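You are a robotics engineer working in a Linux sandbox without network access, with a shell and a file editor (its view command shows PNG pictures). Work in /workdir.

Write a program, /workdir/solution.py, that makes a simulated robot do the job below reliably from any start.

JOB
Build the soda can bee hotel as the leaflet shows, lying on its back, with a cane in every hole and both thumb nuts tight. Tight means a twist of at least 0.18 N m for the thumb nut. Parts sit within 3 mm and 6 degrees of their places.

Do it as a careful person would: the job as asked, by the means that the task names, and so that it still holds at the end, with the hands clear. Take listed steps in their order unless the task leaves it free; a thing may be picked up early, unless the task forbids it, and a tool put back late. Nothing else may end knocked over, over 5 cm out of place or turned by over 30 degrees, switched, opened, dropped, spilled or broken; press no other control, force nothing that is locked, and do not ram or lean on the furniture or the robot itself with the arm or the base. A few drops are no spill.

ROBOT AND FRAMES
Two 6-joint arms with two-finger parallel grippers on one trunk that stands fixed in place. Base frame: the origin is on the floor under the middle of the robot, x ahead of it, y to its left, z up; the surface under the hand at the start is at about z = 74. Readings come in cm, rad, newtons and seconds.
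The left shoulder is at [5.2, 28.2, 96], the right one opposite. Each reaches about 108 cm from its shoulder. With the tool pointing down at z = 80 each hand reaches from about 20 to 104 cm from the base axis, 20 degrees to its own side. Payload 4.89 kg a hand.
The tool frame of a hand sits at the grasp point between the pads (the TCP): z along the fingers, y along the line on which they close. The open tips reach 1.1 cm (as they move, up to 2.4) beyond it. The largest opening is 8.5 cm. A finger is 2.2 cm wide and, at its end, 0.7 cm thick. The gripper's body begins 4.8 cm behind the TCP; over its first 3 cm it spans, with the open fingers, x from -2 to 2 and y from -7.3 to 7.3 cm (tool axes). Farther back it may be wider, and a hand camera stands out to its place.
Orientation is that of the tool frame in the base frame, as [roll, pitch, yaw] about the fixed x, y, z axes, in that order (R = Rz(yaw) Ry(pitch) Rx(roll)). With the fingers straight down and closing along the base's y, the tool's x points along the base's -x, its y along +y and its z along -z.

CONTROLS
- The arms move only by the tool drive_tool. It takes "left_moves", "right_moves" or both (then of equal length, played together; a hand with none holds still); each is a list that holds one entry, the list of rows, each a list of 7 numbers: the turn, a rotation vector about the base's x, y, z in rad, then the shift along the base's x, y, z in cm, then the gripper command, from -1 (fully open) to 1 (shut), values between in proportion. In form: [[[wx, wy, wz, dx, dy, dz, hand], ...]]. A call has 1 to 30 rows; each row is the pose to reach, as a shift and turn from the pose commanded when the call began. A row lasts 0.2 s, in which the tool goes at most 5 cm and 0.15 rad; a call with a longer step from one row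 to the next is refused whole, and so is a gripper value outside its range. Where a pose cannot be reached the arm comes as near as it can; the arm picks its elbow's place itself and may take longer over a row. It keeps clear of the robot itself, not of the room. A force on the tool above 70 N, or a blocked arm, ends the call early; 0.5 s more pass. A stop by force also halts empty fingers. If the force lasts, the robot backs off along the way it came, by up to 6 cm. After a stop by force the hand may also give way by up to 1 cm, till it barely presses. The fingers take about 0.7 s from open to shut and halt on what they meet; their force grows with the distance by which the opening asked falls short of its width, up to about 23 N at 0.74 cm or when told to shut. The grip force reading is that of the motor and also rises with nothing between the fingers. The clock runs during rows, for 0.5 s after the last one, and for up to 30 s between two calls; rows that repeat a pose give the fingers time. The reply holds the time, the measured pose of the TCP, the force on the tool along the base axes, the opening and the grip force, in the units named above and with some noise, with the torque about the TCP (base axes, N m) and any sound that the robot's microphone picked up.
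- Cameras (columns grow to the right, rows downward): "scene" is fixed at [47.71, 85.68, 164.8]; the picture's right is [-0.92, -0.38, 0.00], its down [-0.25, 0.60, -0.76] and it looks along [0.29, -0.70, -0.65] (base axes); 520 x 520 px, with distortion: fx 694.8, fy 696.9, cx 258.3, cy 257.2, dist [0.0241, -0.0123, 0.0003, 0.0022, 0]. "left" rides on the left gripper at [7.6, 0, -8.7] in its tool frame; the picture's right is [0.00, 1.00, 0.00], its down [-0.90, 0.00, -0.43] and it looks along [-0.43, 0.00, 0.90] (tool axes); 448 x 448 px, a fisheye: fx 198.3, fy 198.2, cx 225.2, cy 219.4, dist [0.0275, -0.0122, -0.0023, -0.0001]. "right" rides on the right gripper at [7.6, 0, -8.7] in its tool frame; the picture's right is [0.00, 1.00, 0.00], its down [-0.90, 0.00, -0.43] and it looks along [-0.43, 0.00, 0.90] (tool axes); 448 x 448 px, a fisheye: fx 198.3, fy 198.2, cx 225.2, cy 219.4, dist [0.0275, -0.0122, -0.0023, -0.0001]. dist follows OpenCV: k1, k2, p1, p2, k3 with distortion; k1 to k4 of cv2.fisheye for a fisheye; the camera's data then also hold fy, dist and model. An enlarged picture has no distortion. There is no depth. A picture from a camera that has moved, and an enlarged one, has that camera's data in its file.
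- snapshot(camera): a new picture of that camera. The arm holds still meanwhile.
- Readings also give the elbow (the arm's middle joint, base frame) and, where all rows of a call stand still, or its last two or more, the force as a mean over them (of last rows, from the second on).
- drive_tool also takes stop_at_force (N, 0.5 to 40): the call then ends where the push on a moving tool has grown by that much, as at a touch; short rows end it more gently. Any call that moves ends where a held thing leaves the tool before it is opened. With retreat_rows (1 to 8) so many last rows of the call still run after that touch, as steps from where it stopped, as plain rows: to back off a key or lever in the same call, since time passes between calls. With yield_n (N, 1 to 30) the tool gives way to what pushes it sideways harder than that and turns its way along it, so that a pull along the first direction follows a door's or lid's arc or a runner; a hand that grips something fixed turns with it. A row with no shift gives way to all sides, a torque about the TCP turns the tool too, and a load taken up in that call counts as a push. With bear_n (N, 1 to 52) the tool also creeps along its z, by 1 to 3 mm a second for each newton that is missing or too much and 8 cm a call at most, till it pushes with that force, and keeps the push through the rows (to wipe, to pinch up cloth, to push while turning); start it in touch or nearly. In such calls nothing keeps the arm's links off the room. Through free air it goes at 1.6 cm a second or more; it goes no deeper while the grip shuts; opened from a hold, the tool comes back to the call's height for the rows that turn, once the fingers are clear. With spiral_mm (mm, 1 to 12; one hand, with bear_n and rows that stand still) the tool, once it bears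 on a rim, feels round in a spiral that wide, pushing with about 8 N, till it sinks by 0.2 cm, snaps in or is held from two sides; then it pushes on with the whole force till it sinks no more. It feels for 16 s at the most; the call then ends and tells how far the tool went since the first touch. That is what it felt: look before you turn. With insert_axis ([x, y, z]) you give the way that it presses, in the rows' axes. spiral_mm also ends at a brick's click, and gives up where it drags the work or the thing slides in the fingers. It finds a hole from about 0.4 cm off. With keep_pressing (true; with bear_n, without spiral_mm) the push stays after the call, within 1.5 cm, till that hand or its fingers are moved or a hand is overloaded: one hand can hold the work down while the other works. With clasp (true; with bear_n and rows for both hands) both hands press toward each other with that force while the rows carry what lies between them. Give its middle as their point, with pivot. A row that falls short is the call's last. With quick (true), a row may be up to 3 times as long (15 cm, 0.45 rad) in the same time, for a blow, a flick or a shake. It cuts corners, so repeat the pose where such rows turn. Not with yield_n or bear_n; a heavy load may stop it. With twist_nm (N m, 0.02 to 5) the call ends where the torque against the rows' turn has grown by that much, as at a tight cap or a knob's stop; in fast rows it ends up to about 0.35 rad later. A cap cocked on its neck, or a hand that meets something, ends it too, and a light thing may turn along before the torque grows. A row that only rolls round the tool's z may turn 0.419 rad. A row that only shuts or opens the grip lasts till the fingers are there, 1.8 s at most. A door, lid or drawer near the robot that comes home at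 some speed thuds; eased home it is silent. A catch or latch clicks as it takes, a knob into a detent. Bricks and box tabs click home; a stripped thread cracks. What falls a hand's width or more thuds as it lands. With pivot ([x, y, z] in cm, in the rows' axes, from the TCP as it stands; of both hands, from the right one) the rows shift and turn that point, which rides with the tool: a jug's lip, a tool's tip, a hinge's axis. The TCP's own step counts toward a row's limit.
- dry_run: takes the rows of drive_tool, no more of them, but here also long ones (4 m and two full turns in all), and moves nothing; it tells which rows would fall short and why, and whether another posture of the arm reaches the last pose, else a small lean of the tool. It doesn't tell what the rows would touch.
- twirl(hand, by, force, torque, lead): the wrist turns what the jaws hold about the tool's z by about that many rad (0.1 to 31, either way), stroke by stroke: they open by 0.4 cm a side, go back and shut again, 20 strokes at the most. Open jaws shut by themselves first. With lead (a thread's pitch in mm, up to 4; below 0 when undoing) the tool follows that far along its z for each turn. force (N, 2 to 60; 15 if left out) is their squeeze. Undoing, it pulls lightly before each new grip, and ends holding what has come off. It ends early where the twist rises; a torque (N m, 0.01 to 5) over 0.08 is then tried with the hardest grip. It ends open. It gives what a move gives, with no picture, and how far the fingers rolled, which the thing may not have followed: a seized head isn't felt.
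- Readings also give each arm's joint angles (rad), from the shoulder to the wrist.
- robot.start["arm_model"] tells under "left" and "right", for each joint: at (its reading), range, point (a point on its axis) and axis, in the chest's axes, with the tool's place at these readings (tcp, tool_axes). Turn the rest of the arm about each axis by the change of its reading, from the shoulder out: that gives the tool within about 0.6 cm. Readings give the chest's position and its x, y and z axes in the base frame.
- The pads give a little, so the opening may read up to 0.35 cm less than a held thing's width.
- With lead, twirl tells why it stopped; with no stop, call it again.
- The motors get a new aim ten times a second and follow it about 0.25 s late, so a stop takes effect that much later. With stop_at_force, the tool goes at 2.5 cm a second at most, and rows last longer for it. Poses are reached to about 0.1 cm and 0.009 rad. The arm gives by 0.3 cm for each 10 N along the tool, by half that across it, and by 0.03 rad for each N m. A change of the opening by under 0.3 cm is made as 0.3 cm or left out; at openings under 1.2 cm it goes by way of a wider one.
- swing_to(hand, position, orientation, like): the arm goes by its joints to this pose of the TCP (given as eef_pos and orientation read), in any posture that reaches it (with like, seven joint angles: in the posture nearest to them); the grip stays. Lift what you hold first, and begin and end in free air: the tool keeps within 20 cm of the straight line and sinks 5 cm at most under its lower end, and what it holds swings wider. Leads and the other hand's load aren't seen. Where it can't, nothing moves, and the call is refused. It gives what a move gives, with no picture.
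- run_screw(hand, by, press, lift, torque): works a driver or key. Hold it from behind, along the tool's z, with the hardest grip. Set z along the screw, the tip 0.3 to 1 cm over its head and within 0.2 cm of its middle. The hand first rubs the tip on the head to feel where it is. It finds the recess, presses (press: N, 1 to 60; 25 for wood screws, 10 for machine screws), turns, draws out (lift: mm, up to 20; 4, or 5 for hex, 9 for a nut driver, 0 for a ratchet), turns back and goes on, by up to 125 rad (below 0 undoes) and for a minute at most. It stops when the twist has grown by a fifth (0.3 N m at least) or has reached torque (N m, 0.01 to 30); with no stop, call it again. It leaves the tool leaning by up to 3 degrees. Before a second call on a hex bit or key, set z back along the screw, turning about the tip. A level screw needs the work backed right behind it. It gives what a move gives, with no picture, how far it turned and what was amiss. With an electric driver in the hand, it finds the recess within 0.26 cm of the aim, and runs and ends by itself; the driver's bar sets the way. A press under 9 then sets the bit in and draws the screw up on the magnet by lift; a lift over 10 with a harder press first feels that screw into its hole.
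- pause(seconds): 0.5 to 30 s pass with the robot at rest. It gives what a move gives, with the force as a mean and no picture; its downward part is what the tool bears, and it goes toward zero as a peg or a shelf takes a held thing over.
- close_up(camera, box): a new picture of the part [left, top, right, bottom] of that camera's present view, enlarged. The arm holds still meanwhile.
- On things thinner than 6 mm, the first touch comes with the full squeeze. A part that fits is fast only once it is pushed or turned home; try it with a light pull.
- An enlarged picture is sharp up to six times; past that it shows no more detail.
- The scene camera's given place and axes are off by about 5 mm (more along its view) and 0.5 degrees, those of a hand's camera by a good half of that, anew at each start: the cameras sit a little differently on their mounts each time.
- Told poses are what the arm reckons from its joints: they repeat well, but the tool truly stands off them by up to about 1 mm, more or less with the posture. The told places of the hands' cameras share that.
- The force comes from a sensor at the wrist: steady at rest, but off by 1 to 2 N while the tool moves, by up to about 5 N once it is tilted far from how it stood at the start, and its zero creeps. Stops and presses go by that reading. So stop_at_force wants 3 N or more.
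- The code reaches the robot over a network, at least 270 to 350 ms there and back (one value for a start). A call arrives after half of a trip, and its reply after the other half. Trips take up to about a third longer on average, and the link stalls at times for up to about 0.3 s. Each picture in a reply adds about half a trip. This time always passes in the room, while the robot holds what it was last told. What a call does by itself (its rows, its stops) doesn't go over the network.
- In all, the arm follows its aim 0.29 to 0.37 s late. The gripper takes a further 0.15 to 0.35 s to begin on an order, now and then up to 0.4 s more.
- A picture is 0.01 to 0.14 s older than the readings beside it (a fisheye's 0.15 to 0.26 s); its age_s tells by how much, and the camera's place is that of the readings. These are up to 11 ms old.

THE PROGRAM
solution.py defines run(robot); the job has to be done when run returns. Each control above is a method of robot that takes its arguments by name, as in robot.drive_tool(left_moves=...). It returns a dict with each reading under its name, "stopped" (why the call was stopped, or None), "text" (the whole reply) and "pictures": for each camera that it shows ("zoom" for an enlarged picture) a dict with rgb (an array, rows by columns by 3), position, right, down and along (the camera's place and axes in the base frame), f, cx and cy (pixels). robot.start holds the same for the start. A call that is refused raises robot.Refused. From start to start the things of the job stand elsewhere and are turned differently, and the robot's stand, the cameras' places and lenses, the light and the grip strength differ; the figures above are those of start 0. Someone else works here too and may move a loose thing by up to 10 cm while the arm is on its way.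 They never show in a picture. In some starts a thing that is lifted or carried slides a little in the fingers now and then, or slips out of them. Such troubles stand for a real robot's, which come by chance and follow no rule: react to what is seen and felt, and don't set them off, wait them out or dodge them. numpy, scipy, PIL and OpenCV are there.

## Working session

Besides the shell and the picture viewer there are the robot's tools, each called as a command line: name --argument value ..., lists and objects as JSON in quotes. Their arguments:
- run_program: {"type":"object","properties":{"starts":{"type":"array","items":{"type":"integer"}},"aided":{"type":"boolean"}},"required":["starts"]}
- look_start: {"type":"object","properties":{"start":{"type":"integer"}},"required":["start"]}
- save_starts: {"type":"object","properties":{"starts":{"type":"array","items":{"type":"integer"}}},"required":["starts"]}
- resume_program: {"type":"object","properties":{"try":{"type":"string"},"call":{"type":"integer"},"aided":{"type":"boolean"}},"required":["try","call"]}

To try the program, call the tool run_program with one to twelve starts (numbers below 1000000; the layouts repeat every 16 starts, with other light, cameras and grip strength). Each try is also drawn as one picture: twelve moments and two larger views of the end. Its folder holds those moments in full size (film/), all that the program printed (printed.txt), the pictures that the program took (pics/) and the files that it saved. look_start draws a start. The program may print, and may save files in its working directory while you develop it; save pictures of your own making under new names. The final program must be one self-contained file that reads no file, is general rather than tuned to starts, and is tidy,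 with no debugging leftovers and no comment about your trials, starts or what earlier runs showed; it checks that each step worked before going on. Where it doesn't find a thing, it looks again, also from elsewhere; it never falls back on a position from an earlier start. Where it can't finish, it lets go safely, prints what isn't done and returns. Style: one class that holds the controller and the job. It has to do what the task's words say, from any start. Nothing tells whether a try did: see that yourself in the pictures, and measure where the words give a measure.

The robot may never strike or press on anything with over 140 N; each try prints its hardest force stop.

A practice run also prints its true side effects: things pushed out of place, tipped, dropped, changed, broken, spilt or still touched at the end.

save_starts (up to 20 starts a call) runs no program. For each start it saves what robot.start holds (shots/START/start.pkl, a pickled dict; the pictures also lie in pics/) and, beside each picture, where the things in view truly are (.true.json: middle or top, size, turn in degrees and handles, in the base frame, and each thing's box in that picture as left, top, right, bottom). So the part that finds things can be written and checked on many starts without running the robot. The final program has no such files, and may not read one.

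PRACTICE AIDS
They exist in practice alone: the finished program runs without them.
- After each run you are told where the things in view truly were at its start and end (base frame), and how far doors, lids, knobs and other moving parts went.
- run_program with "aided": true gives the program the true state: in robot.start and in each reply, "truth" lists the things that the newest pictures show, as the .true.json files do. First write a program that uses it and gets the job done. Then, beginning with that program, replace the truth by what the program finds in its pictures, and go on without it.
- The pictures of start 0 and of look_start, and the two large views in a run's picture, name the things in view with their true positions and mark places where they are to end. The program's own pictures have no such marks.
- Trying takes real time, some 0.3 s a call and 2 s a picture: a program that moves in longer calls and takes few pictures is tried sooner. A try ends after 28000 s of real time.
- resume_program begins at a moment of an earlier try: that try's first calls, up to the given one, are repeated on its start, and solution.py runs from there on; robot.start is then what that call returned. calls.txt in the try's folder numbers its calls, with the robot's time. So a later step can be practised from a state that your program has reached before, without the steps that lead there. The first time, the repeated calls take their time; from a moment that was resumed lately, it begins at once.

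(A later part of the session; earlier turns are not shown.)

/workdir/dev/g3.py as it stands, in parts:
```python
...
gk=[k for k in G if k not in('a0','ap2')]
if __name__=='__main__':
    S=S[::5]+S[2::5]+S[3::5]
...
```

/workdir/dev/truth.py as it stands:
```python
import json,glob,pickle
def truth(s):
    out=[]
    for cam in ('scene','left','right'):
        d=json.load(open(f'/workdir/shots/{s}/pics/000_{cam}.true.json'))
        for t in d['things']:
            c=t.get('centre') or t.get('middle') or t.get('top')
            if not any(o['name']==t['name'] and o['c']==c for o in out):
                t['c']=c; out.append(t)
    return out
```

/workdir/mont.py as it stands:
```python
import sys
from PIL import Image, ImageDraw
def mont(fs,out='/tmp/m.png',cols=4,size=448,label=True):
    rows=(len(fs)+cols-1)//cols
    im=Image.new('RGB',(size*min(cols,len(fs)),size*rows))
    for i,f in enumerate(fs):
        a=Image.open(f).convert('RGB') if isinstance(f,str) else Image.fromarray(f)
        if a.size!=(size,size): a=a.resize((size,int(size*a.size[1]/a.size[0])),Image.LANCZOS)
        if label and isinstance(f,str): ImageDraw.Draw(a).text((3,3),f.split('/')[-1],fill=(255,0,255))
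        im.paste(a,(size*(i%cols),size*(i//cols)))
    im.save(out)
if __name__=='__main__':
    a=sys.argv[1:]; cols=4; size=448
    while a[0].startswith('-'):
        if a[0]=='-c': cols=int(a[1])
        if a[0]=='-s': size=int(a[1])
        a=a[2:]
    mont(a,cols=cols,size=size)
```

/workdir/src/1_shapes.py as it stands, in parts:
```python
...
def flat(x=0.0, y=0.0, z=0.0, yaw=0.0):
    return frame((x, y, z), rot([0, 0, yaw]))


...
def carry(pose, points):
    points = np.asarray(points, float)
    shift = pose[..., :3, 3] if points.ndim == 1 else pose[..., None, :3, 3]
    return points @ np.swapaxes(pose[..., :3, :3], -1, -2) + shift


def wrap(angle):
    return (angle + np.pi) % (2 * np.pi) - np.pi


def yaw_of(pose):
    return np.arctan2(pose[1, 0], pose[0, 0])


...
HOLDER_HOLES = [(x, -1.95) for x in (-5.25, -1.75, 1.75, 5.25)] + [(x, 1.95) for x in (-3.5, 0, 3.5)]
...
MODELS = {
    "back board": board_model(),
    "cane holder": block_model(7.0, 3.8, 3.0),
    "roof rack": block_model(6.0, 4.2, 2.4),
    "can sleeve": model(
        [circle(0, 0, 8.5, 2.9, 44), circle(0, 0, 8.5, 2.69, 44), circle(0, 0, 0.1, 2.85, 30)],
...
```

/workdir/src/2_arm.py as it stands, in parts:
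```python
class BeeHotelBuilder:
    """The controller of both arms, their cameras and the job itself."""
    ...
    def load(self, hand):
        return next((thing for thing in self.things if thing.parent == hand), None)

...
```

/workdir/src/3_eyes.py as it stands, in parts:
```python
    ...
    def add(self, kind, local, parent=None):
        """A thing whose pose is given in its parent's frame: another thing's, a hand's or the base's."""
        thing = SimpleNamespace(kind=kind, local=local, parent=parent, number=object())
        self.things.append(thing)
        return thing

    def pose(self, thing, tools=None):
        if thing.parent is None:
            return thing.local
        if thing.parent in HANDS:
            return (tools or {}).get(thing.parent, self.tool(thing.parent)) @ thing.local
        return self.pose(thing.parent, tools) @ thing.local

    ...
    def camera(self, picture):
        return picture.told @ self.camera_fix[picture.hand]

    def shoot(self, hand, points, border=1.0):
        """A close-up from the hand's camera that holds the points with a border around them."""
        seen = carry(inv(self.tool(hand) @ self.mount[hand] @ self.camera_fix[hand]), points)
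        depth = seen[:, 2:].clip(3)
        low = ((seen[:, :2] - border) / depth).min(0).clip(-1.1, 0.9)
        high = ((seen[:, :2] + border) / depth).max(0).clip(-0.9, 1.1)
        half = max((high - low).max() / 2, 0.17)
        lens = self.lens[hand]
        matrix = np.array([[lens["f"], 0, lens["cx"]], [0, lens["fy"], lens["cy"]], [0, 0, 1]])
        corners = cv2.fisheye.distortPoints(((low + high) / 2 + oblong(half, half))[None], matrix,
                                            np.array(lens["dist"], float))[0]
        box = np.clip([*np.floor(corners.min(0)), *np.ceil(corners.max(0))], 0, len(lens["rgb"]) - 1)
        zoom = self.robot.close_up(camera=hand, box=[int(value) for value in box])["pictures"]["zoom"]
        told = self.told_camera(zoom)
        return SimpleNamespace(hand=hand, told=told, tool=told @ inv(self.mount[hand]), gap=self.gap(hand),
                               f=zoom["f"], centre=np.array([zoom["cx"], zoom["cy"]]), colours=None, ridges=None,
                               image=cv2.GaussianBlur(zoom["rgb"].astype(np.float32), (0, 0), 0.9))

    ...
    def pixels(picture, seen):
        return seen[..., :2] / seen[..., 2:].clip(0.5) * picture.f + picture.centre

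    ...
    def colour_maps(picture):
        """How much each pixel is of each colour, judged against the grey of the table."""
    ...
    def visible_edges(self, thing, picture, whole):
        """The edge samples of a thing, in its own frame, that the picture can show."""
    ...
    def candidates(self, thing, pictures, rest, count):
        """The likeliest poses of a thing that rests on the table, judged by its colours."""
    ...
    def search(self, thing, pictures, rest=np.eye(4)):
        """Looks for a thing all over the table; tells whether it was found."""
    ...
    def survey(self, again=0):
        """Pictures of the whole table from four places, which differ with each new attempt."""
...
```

run_program --starts '[9,1]'

```text
start 9: the program ran to its end; ended at 24 s after 17 calls; force stops 0; side effects: none; picture: runs/010_start9/film.png
truly, at the start (base frame, cm): back board middle [73.3, -2.0, 80.2], turned 26.0 degrees; lined can sleeve middle [63.0, -16.6, 78.2], turned -26.0 degrees; drilled face plate middle [88.4, -27.8, 74.6], turned 120.0 degrees; roof board middle [92.6, -18.7, 79.9], turned -32.0 degrees; roof board middle [95.3, -14.5, 79.9], turned -32.0 degrees; bamboo cane middle [58.0, 19.4, 79.7], turned -43.0 degrees; bamboo cane middle [60.6, 17.0, 79.7], turned -43.0 degrees; bamboo cane middle [63.2, 14.6, 79.7], turned -43.0 degrees; bamboo cane middle [65.7, 12.2, 79.7], turned -43.0 degrees; bamboo cane middle [62.0, 21.1, 79.7], turned -43.0 degrees; bamboo cane middle [64.6, 18.7, 79.7], turned -43.0 degrees; bamboo cane middle [67.2, 16.4, 79.7], turned -43.0 degrees; thumb nut middle [75.5, -21.3, 74.7], turned -124.0 degrees; thumb nut middle [80.8, -32.9, 74.7], turned 141.0 degrees; cane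 holder middle [63.2, 17.3, 75.5], turned -43.0 degrees
truly, at the end (base frame, cm): back board middle [73.3, -2.0, 80.2], turned 26.0 degrees; lined can sleeve middle [63.0, -16.6, 78.2], turned -26.0 degrees; drilled face plate middle [88.4, -27.8, 74.6], turned 120.0 degrees; roof board middle [92.6, -18.7, 79.9], turned -32.0 degrees; roof board middle [95.3, -14.5, 79.9], turned -32.0 degrees; bamboo cane middle [58.0, 19.4, 79.7], turned -43.0 degrees; bamboo cane middle [60.6, 17.0, 79.7], turned -43.0 degrees; bamboo cane middle [63.2, 14.6, 79.7], turned -43.0 degrees; bamboo cane middle [65.7, 12.2, 79.7], turned -43.0 degrees; bamboo cane middle [62.0, 21.1, 79.7], turned -43.0 degrees; bamboo cane middle [64.6, 18.7, 79.7], turned -43.0 degrees; bamboo cane middle [67.2, 16.4, 79.7], turned -43.0 degrees; thumb nut middle [75.5, -21.3, 74.7], turned -124.0 degrees; thumb nut middle [80.8, -32.9, 74.7], turned 141.0 degrees; bee hotel leaflet middle [91.1, 14.9, 87.3], turned -41.0 degrees; cane holder middle [63.2, 17.3, 75.5], turned -43.0 degrees

start 1: the program ran to its end; ended at 23 s after 17 calls; force stops 0; side effects: none; picture: runs/010_start1/film.png
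truly, at the start (base frame, cm): back board middle [89.7, -2.8, 80.2], turned -94.0 degrees; lined can sleeve middle [71.5, -0.7, 78.2], turned -75.0 degrees; drilled face plate middle [73.4, -14.2, 74.6], turned 79.0 degrees; roof board middle [87.7, -26.4, 79.9], turned -77.0 degrees; roof board middle [92.5, -25.2, 79.9], turned -77.0 degrees; bamboo cane middle [77.8, 21.2, 79.7], turned -72.0 degrees; bamboo cane middle [78.9, 17.9, 79.7], turned -72.0 degrees; bamboo cane middle [80.0, 14.5, 79.7], turned -72.0 degrees; bamboo cane middle [81.1, 11.2, 79.7], turned -72.0 degrees; bamboo cane middle [82.2, 20.8, 79.7], turned -72.0 degrees; bamboo cane middle [83.3, 17.5, 79.7], turned -72.0 degrees; bamboo cane middle [84.4, 14.1, 79.7], turned -72.0 degrees; thumb nut middle [68.8, -26.7, 74.7], turned 85.0 degrees; thumb nut middle [77.1, -27.3, 74.7], turned -156.0 degrees; cane holder middle [81.4, 16.8, 75.5], turned -72.0 degrees; address label middle [74.5, -46.5, 81.5], turned -90.0 degrees
truly, at the end (base frame, cm): back board middle [89.7, -2.8, 80.2], turned -94.0 degrees; lined can sleeve middle [71.5, -0.7, 78.2], turned -75.0 degrees; drilled face plate middle [73.4, -14.2, 74.6], turned 79.0 degrees; roof board middle [87.7, -26.4, 79.9], turned -77.0 degrees; roof board middle [92.5, -25.2, 79.9], turned -77.0 degrees; bamboo cane middle [77.8, 21.2, 79.7], turned -72.0 degrees; bamboo cane middle [78.9, 17.9, 79.7], turned -72.0 degrees; bamboo cane middle [80.0, 14.5, 79.7], turned -72.0 degrees; bamboo cane middle [81.1, 11.2, 79.7], turned -72.0 degrees; bamboo cane middle [82.2, 20.8, 79.7], turned -72.0 degrees; bamboo cane middle [83.3, 17.5, 79.7], turned -72.0 degrees; bamboo cane middle [84.4, 14.1, 79.7], turned -72.0 degrees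; thumb nut middle [68.8, -26.7, 74.7], turned 85.0 degrees; thumb nut middle [77.1, -27.3, 74.7], turned -156.0 degrees; address label middle [74.5, -46.5, 81.5], turned -90.0 degrees; label feeder middle [77.1, -46.5, 77.7], turned -90.0 degrees
```

```bash
cd /workdir; cat > dev/off.py <<'E'
"""offline helpers: load src and a saved survey"""
import glob,pickle,sys,time
sys.path.insert(0,'/workdir'); sys.path.insert(0,'/workdir/dev')
exec(''.join(open(f).read() for f in sorted(glob.glob('/workdir/src/*.py'))))
from truth import truth
import mont
def load_survey(path):
    d=pickle.load(open(path,'rb'))
    b=BeeHotelBuilder.__new__(BeeHotelBuilder); b.__dict__.update(d['state'])
    for p in d['pics']: p.image=p.image.astype(np.float32)/4
    return b,d['pics']
def overlay(b,p,things=None,scale=1):
    im=cv2.resize(p.image.clip(0,255).astype(np.uint8),None,fx=scale,fy=scale,interpolation=cv2.INTER_CUBIC)
    for t in things or b.things:
        e=b.visible_edges(t,p,False)
        px=b.pixels(p,carry(inv(b.camera(p))@b.pose(t,{p.hand:p.tool}),e[:,:3]))
        for u,v in (px+.5)*scale-.5:
            im[int(round(v)),int(round(u))]=(0,0,255)
    return im
E
python3 - <<'E'
exec(open('/workdir/dev/off.py').read())
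ims=[]
for s in (9,1):
    b,P=load_survey(f'runs/010_start{s}/survey.pkl'); print([round(p.f) for p in P],[p.image.shape for p in P][:2])
    ims+=[p.image.clip(0,255).astype(np.uint8) for p in P]
mont.mont(ims,cols=4,size=380)
E
```

```text
[305, 310, 185, 185, 308, 306, 184, 184] [(448, 448, 3), (448, 448, 3)]
[310, 311, 184, 184, 309, 307, 185, 184] [(448, 448, 3), (448, 448, 3)]
```

View /tmp/m.png

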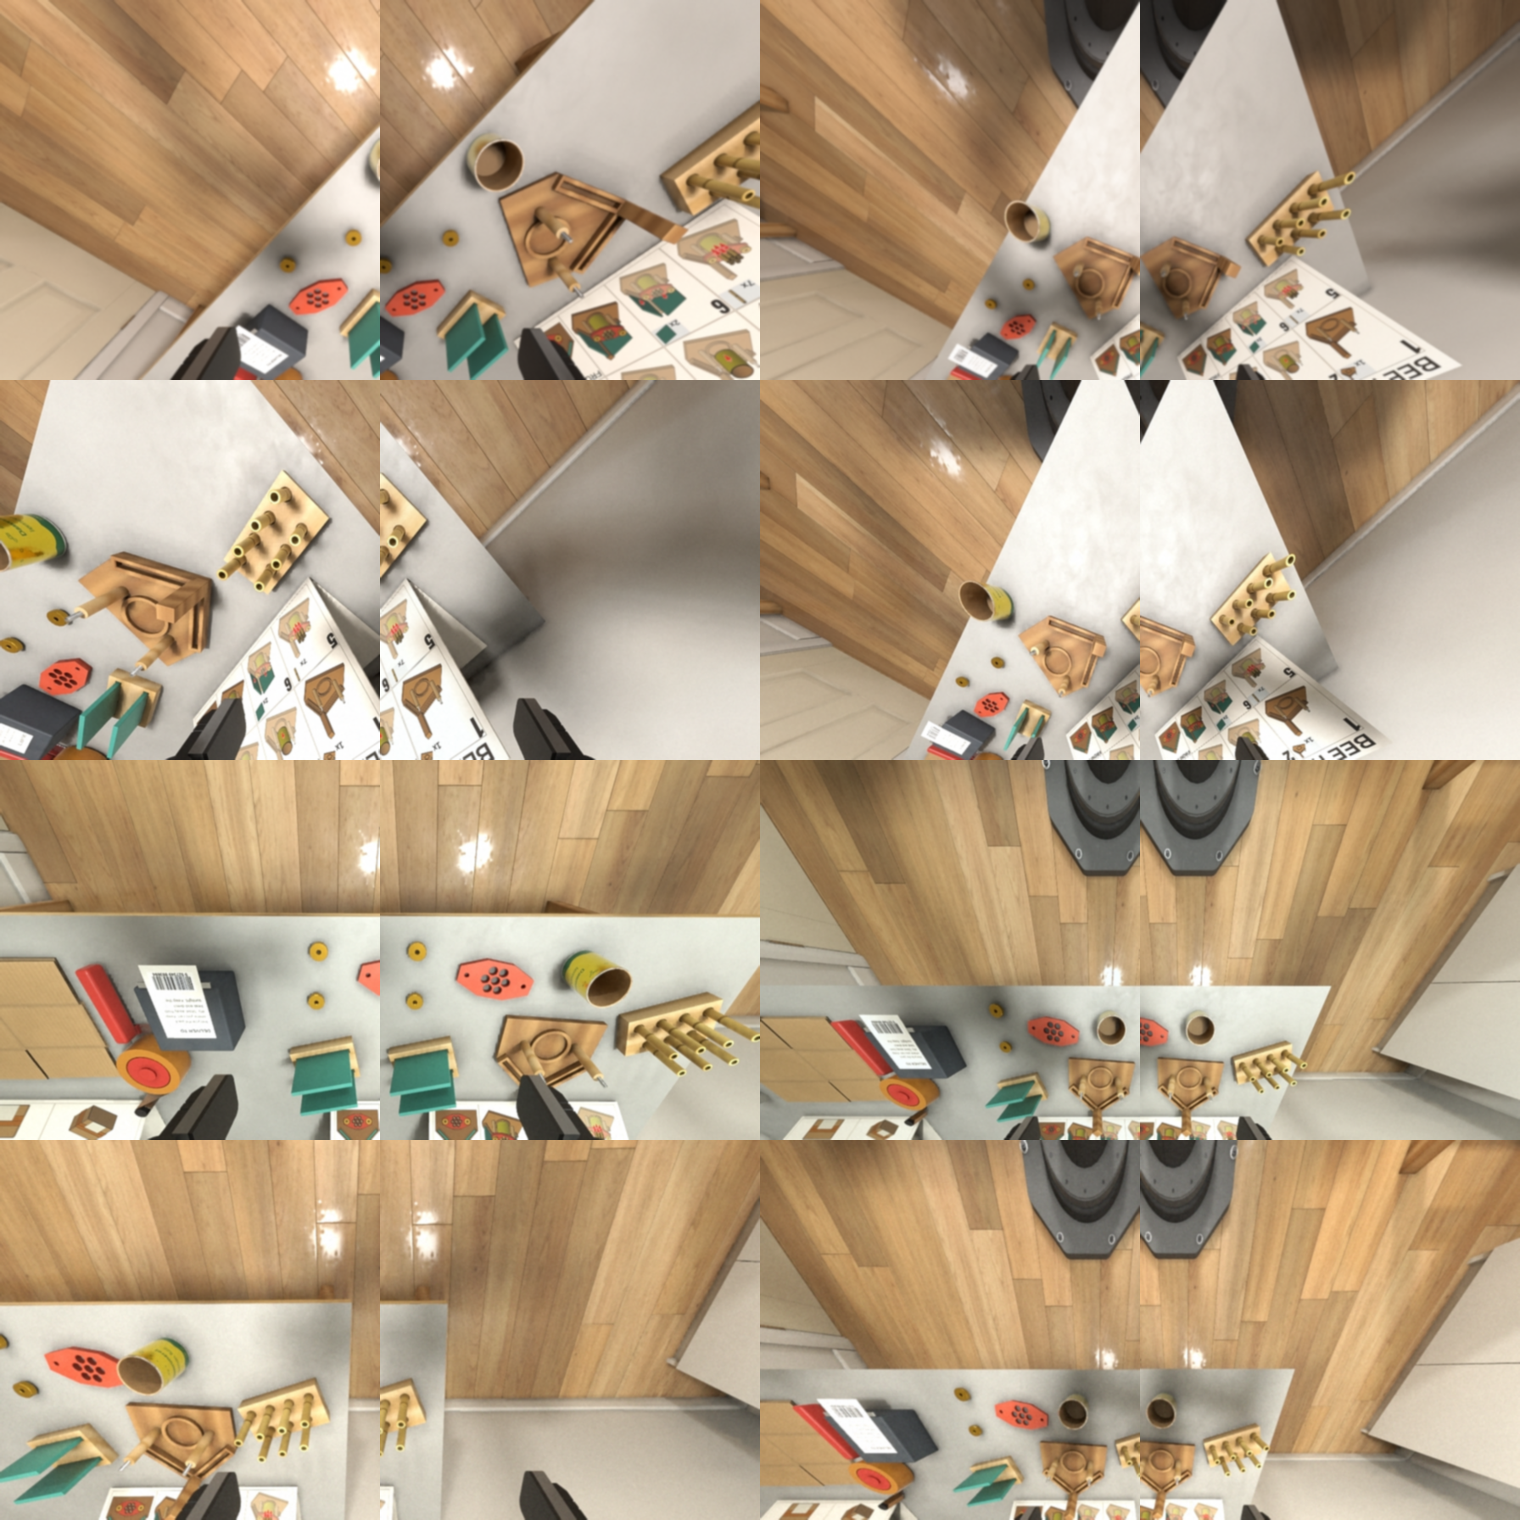

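```bash
cd /workdir; python3 - <<'E'
s=open('src/3_eyes.py').read()
s=s.replace("""        box = np.clip([*np.floor(corners.min(0)), *np.ceil(corners.max(0))], 0, len(lens["rgb"]) - 1)
""","""        box = np.clip(np.round(np.sort(corners, 0)[1:3].ravel()), 0, len(lens["rgb"]) - 1)
""")
open('src/3_eyes.py','w').write(s)
E
cat > dev/t1.py <<'E'
exec(open('/workdir/dev/off.py').read())
NAME={'back board':'back board','can sleeve':'lined can sleeve','face plate':'drilled face plate','thumb nut':'thumb nut','cane':'bamboo cane','roof board':'roof board'}
def report(b,T):
    out=[]
    for t in b.things:
        if t.kind not in NAME: continue
        P=b.pose(t); c=carry(P,(0,4,0)) if t.kind=='back board' else P[:3,3]
        o=min((o for o in T if o['name']==NAME[t.kind]),key=lambda o:norm(np.array(o['c'][:2])-c[:2]))
        n=MODELS[t.kind].turns
        out.append((t.kind,norm(np.array(o['c'][:2])-c[:2]), np.degrees(wrap(n*(yaw_of(P)-np.radians(o['yaw'])))/n) if n<=2 else 0))
    worst={}
    for k,d,a in out: worst[k]=max(worst.get(k,(0,0)),(d,a))
    return ' '.join(f'{k[:5]} {d:.2f}/{a:.0f}' for k,(d,a) in worst.items())
if __name__=='__main__':
  for path in sys.argv[1:]:
    s=int(path.split('start')[1].strip('/'))%16
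    b,P=load_survey(path+'/survey.pkl'); t0=time.time()
    ofit=b.fit; log=[]
    def fit(thing,*a,**k):
        r=ofit(thing,*a,**k); log.append(round(r,2)); return r
    b.fit=fit
    oc=b.candidates
    def cand(*a):
        r=oc(*a); log.append([round(float(l),2) for l,_ in r]); return r
    b.candidates=cand
    for kind in ("back board","roof rack","cane holder","face plate","can sleeve","thumb nut","thumb nut"):
        t=b.add(kind,flat(z=-99))
        if kind=="roof rack":
            for y in (-2.5,2.5): b.add("roof board",flat(0,y,.5),t)
        if kind=="cane holder":
            for x,y in HOLDER_HOLES: b.add("cane",flat(x,y,.5),t)
        log.append(kind[:6]); b.search(t,P)
    print(s,report(b,truth(s)),f'{time.time()-t0:.0f}s'); print('   ',*log)
  mont.mont([overlay(b,p) for p in P],cols=4,size=448)
E
python3 dev/t1.py runs/010_start9 runs/010_start1
```

```text
9 back  0.15/-0 roof  0.23/0 cane 0.33/0 face  0.19/0 can s 0.23/0 thumb 0.28/0 3s
    back b [0.94, 0.84, 0.82, 0.81] 0.79 0.41 0.65 0.39 roof r [0.73, 0.73, 0.7, 0.7] 0.79 0.79 0.53 0.52 cane h [0.9, 0.83, 0.82, 0.76] 0.78 0.65 0.67 0.16 face p [0.92, 0.74, 0.72, 0.7] 0.81 0.57 0.54 0.46 can sl [0.64, 0.64, 0.59, 0.57] 0.71 0.5 0.29 0.19 thumb  [0.97, 0.92, 0.82, 0.77] 0.67 0.75 0.0 0.37 thumb  [0.97, 0.82, 0.77, 0.65] 0.67 0.0 0.37 0.32
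1 back  0.58/-0 roof  0.71/0 cane 0.22/0 face  0.63/-0 can s 34.30/0 thumb 0.64/0 3s
    back b [0.87, 0.8, 0.8, 0.8] 0.74 0.36 0.32 0.62 roof r [0.62, 0.62, 0.61, 0.61] 0.66 0.66 0.25 0.25 cane h [0.84, 0.78, 0.77, 0.77] 0.68 0.49 0.45 0.46 face p [0.83, 0.67, 0.66, 0.66] 0.7 0.34 0.4 0.39 can sl [0.65, 0.65, 0.58, 0.58] 0.26 0.37 0.22 0.36 thumb  [0.92, 0.87, 0.64, 0.63] 0.81 0.72 0.27 0.11 thumb  [0.87, 0.66, 0.64, 0.63] 0.72 0.82 0.27 0.11
```

```bash
cd /workdir; python3 - <<'E'
exec(open('/workdir/dev/off.py').read())
b,P=load_survey('runs/010_start1/survey.pkl')
t=b.add('can sleeve',flat(71.5,-.7,74))
print([(round(float(l),2),np.round(p[:2,3],1)) for l,p in b.candidates(t,P,np.eye(4),6)])
print(b.fit(t,P,(.4,.4,.05,0,0,0)),t.local[:3,3])
ims=[]
for i in (1,2,4,6):
    p=P[i]; c=b.pixels(p,carry(inv(b.camera(p)),(71.5,-.7,78))).astype(int)
    o=overlay(b,p,scale=3); r=55
    sl=lambda a,k:a[max(0,c[1]-r)*k:(c[1]+r)*k,max(0,c[0]-r)*k:(c[0]+r)*k]
    ims.append(sl(o,3)); 
    m=b.colour_maps(p); ims.append(sl((np.dstack([m['colour'],m['yellow'],m['table']])*255).astype(np.uint8),1))
mont.mont([np.ascontiguousarray(i) for i in ims],cols=4,size=330)
E
```

```text
[(0.65, array([ 96.8, -30. ])), (0.65, array([ 95.2, -27.6])), (0.63, array([ 89.2, -29.2])), (0.61, array([ 94., -30.])), (0.58, array([ 92.4, -22.8])), (0.58, array([ 91.2, -31.2]))]
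0.55246502161026 [71.0261734  -0.94786037 73.94101478]
```

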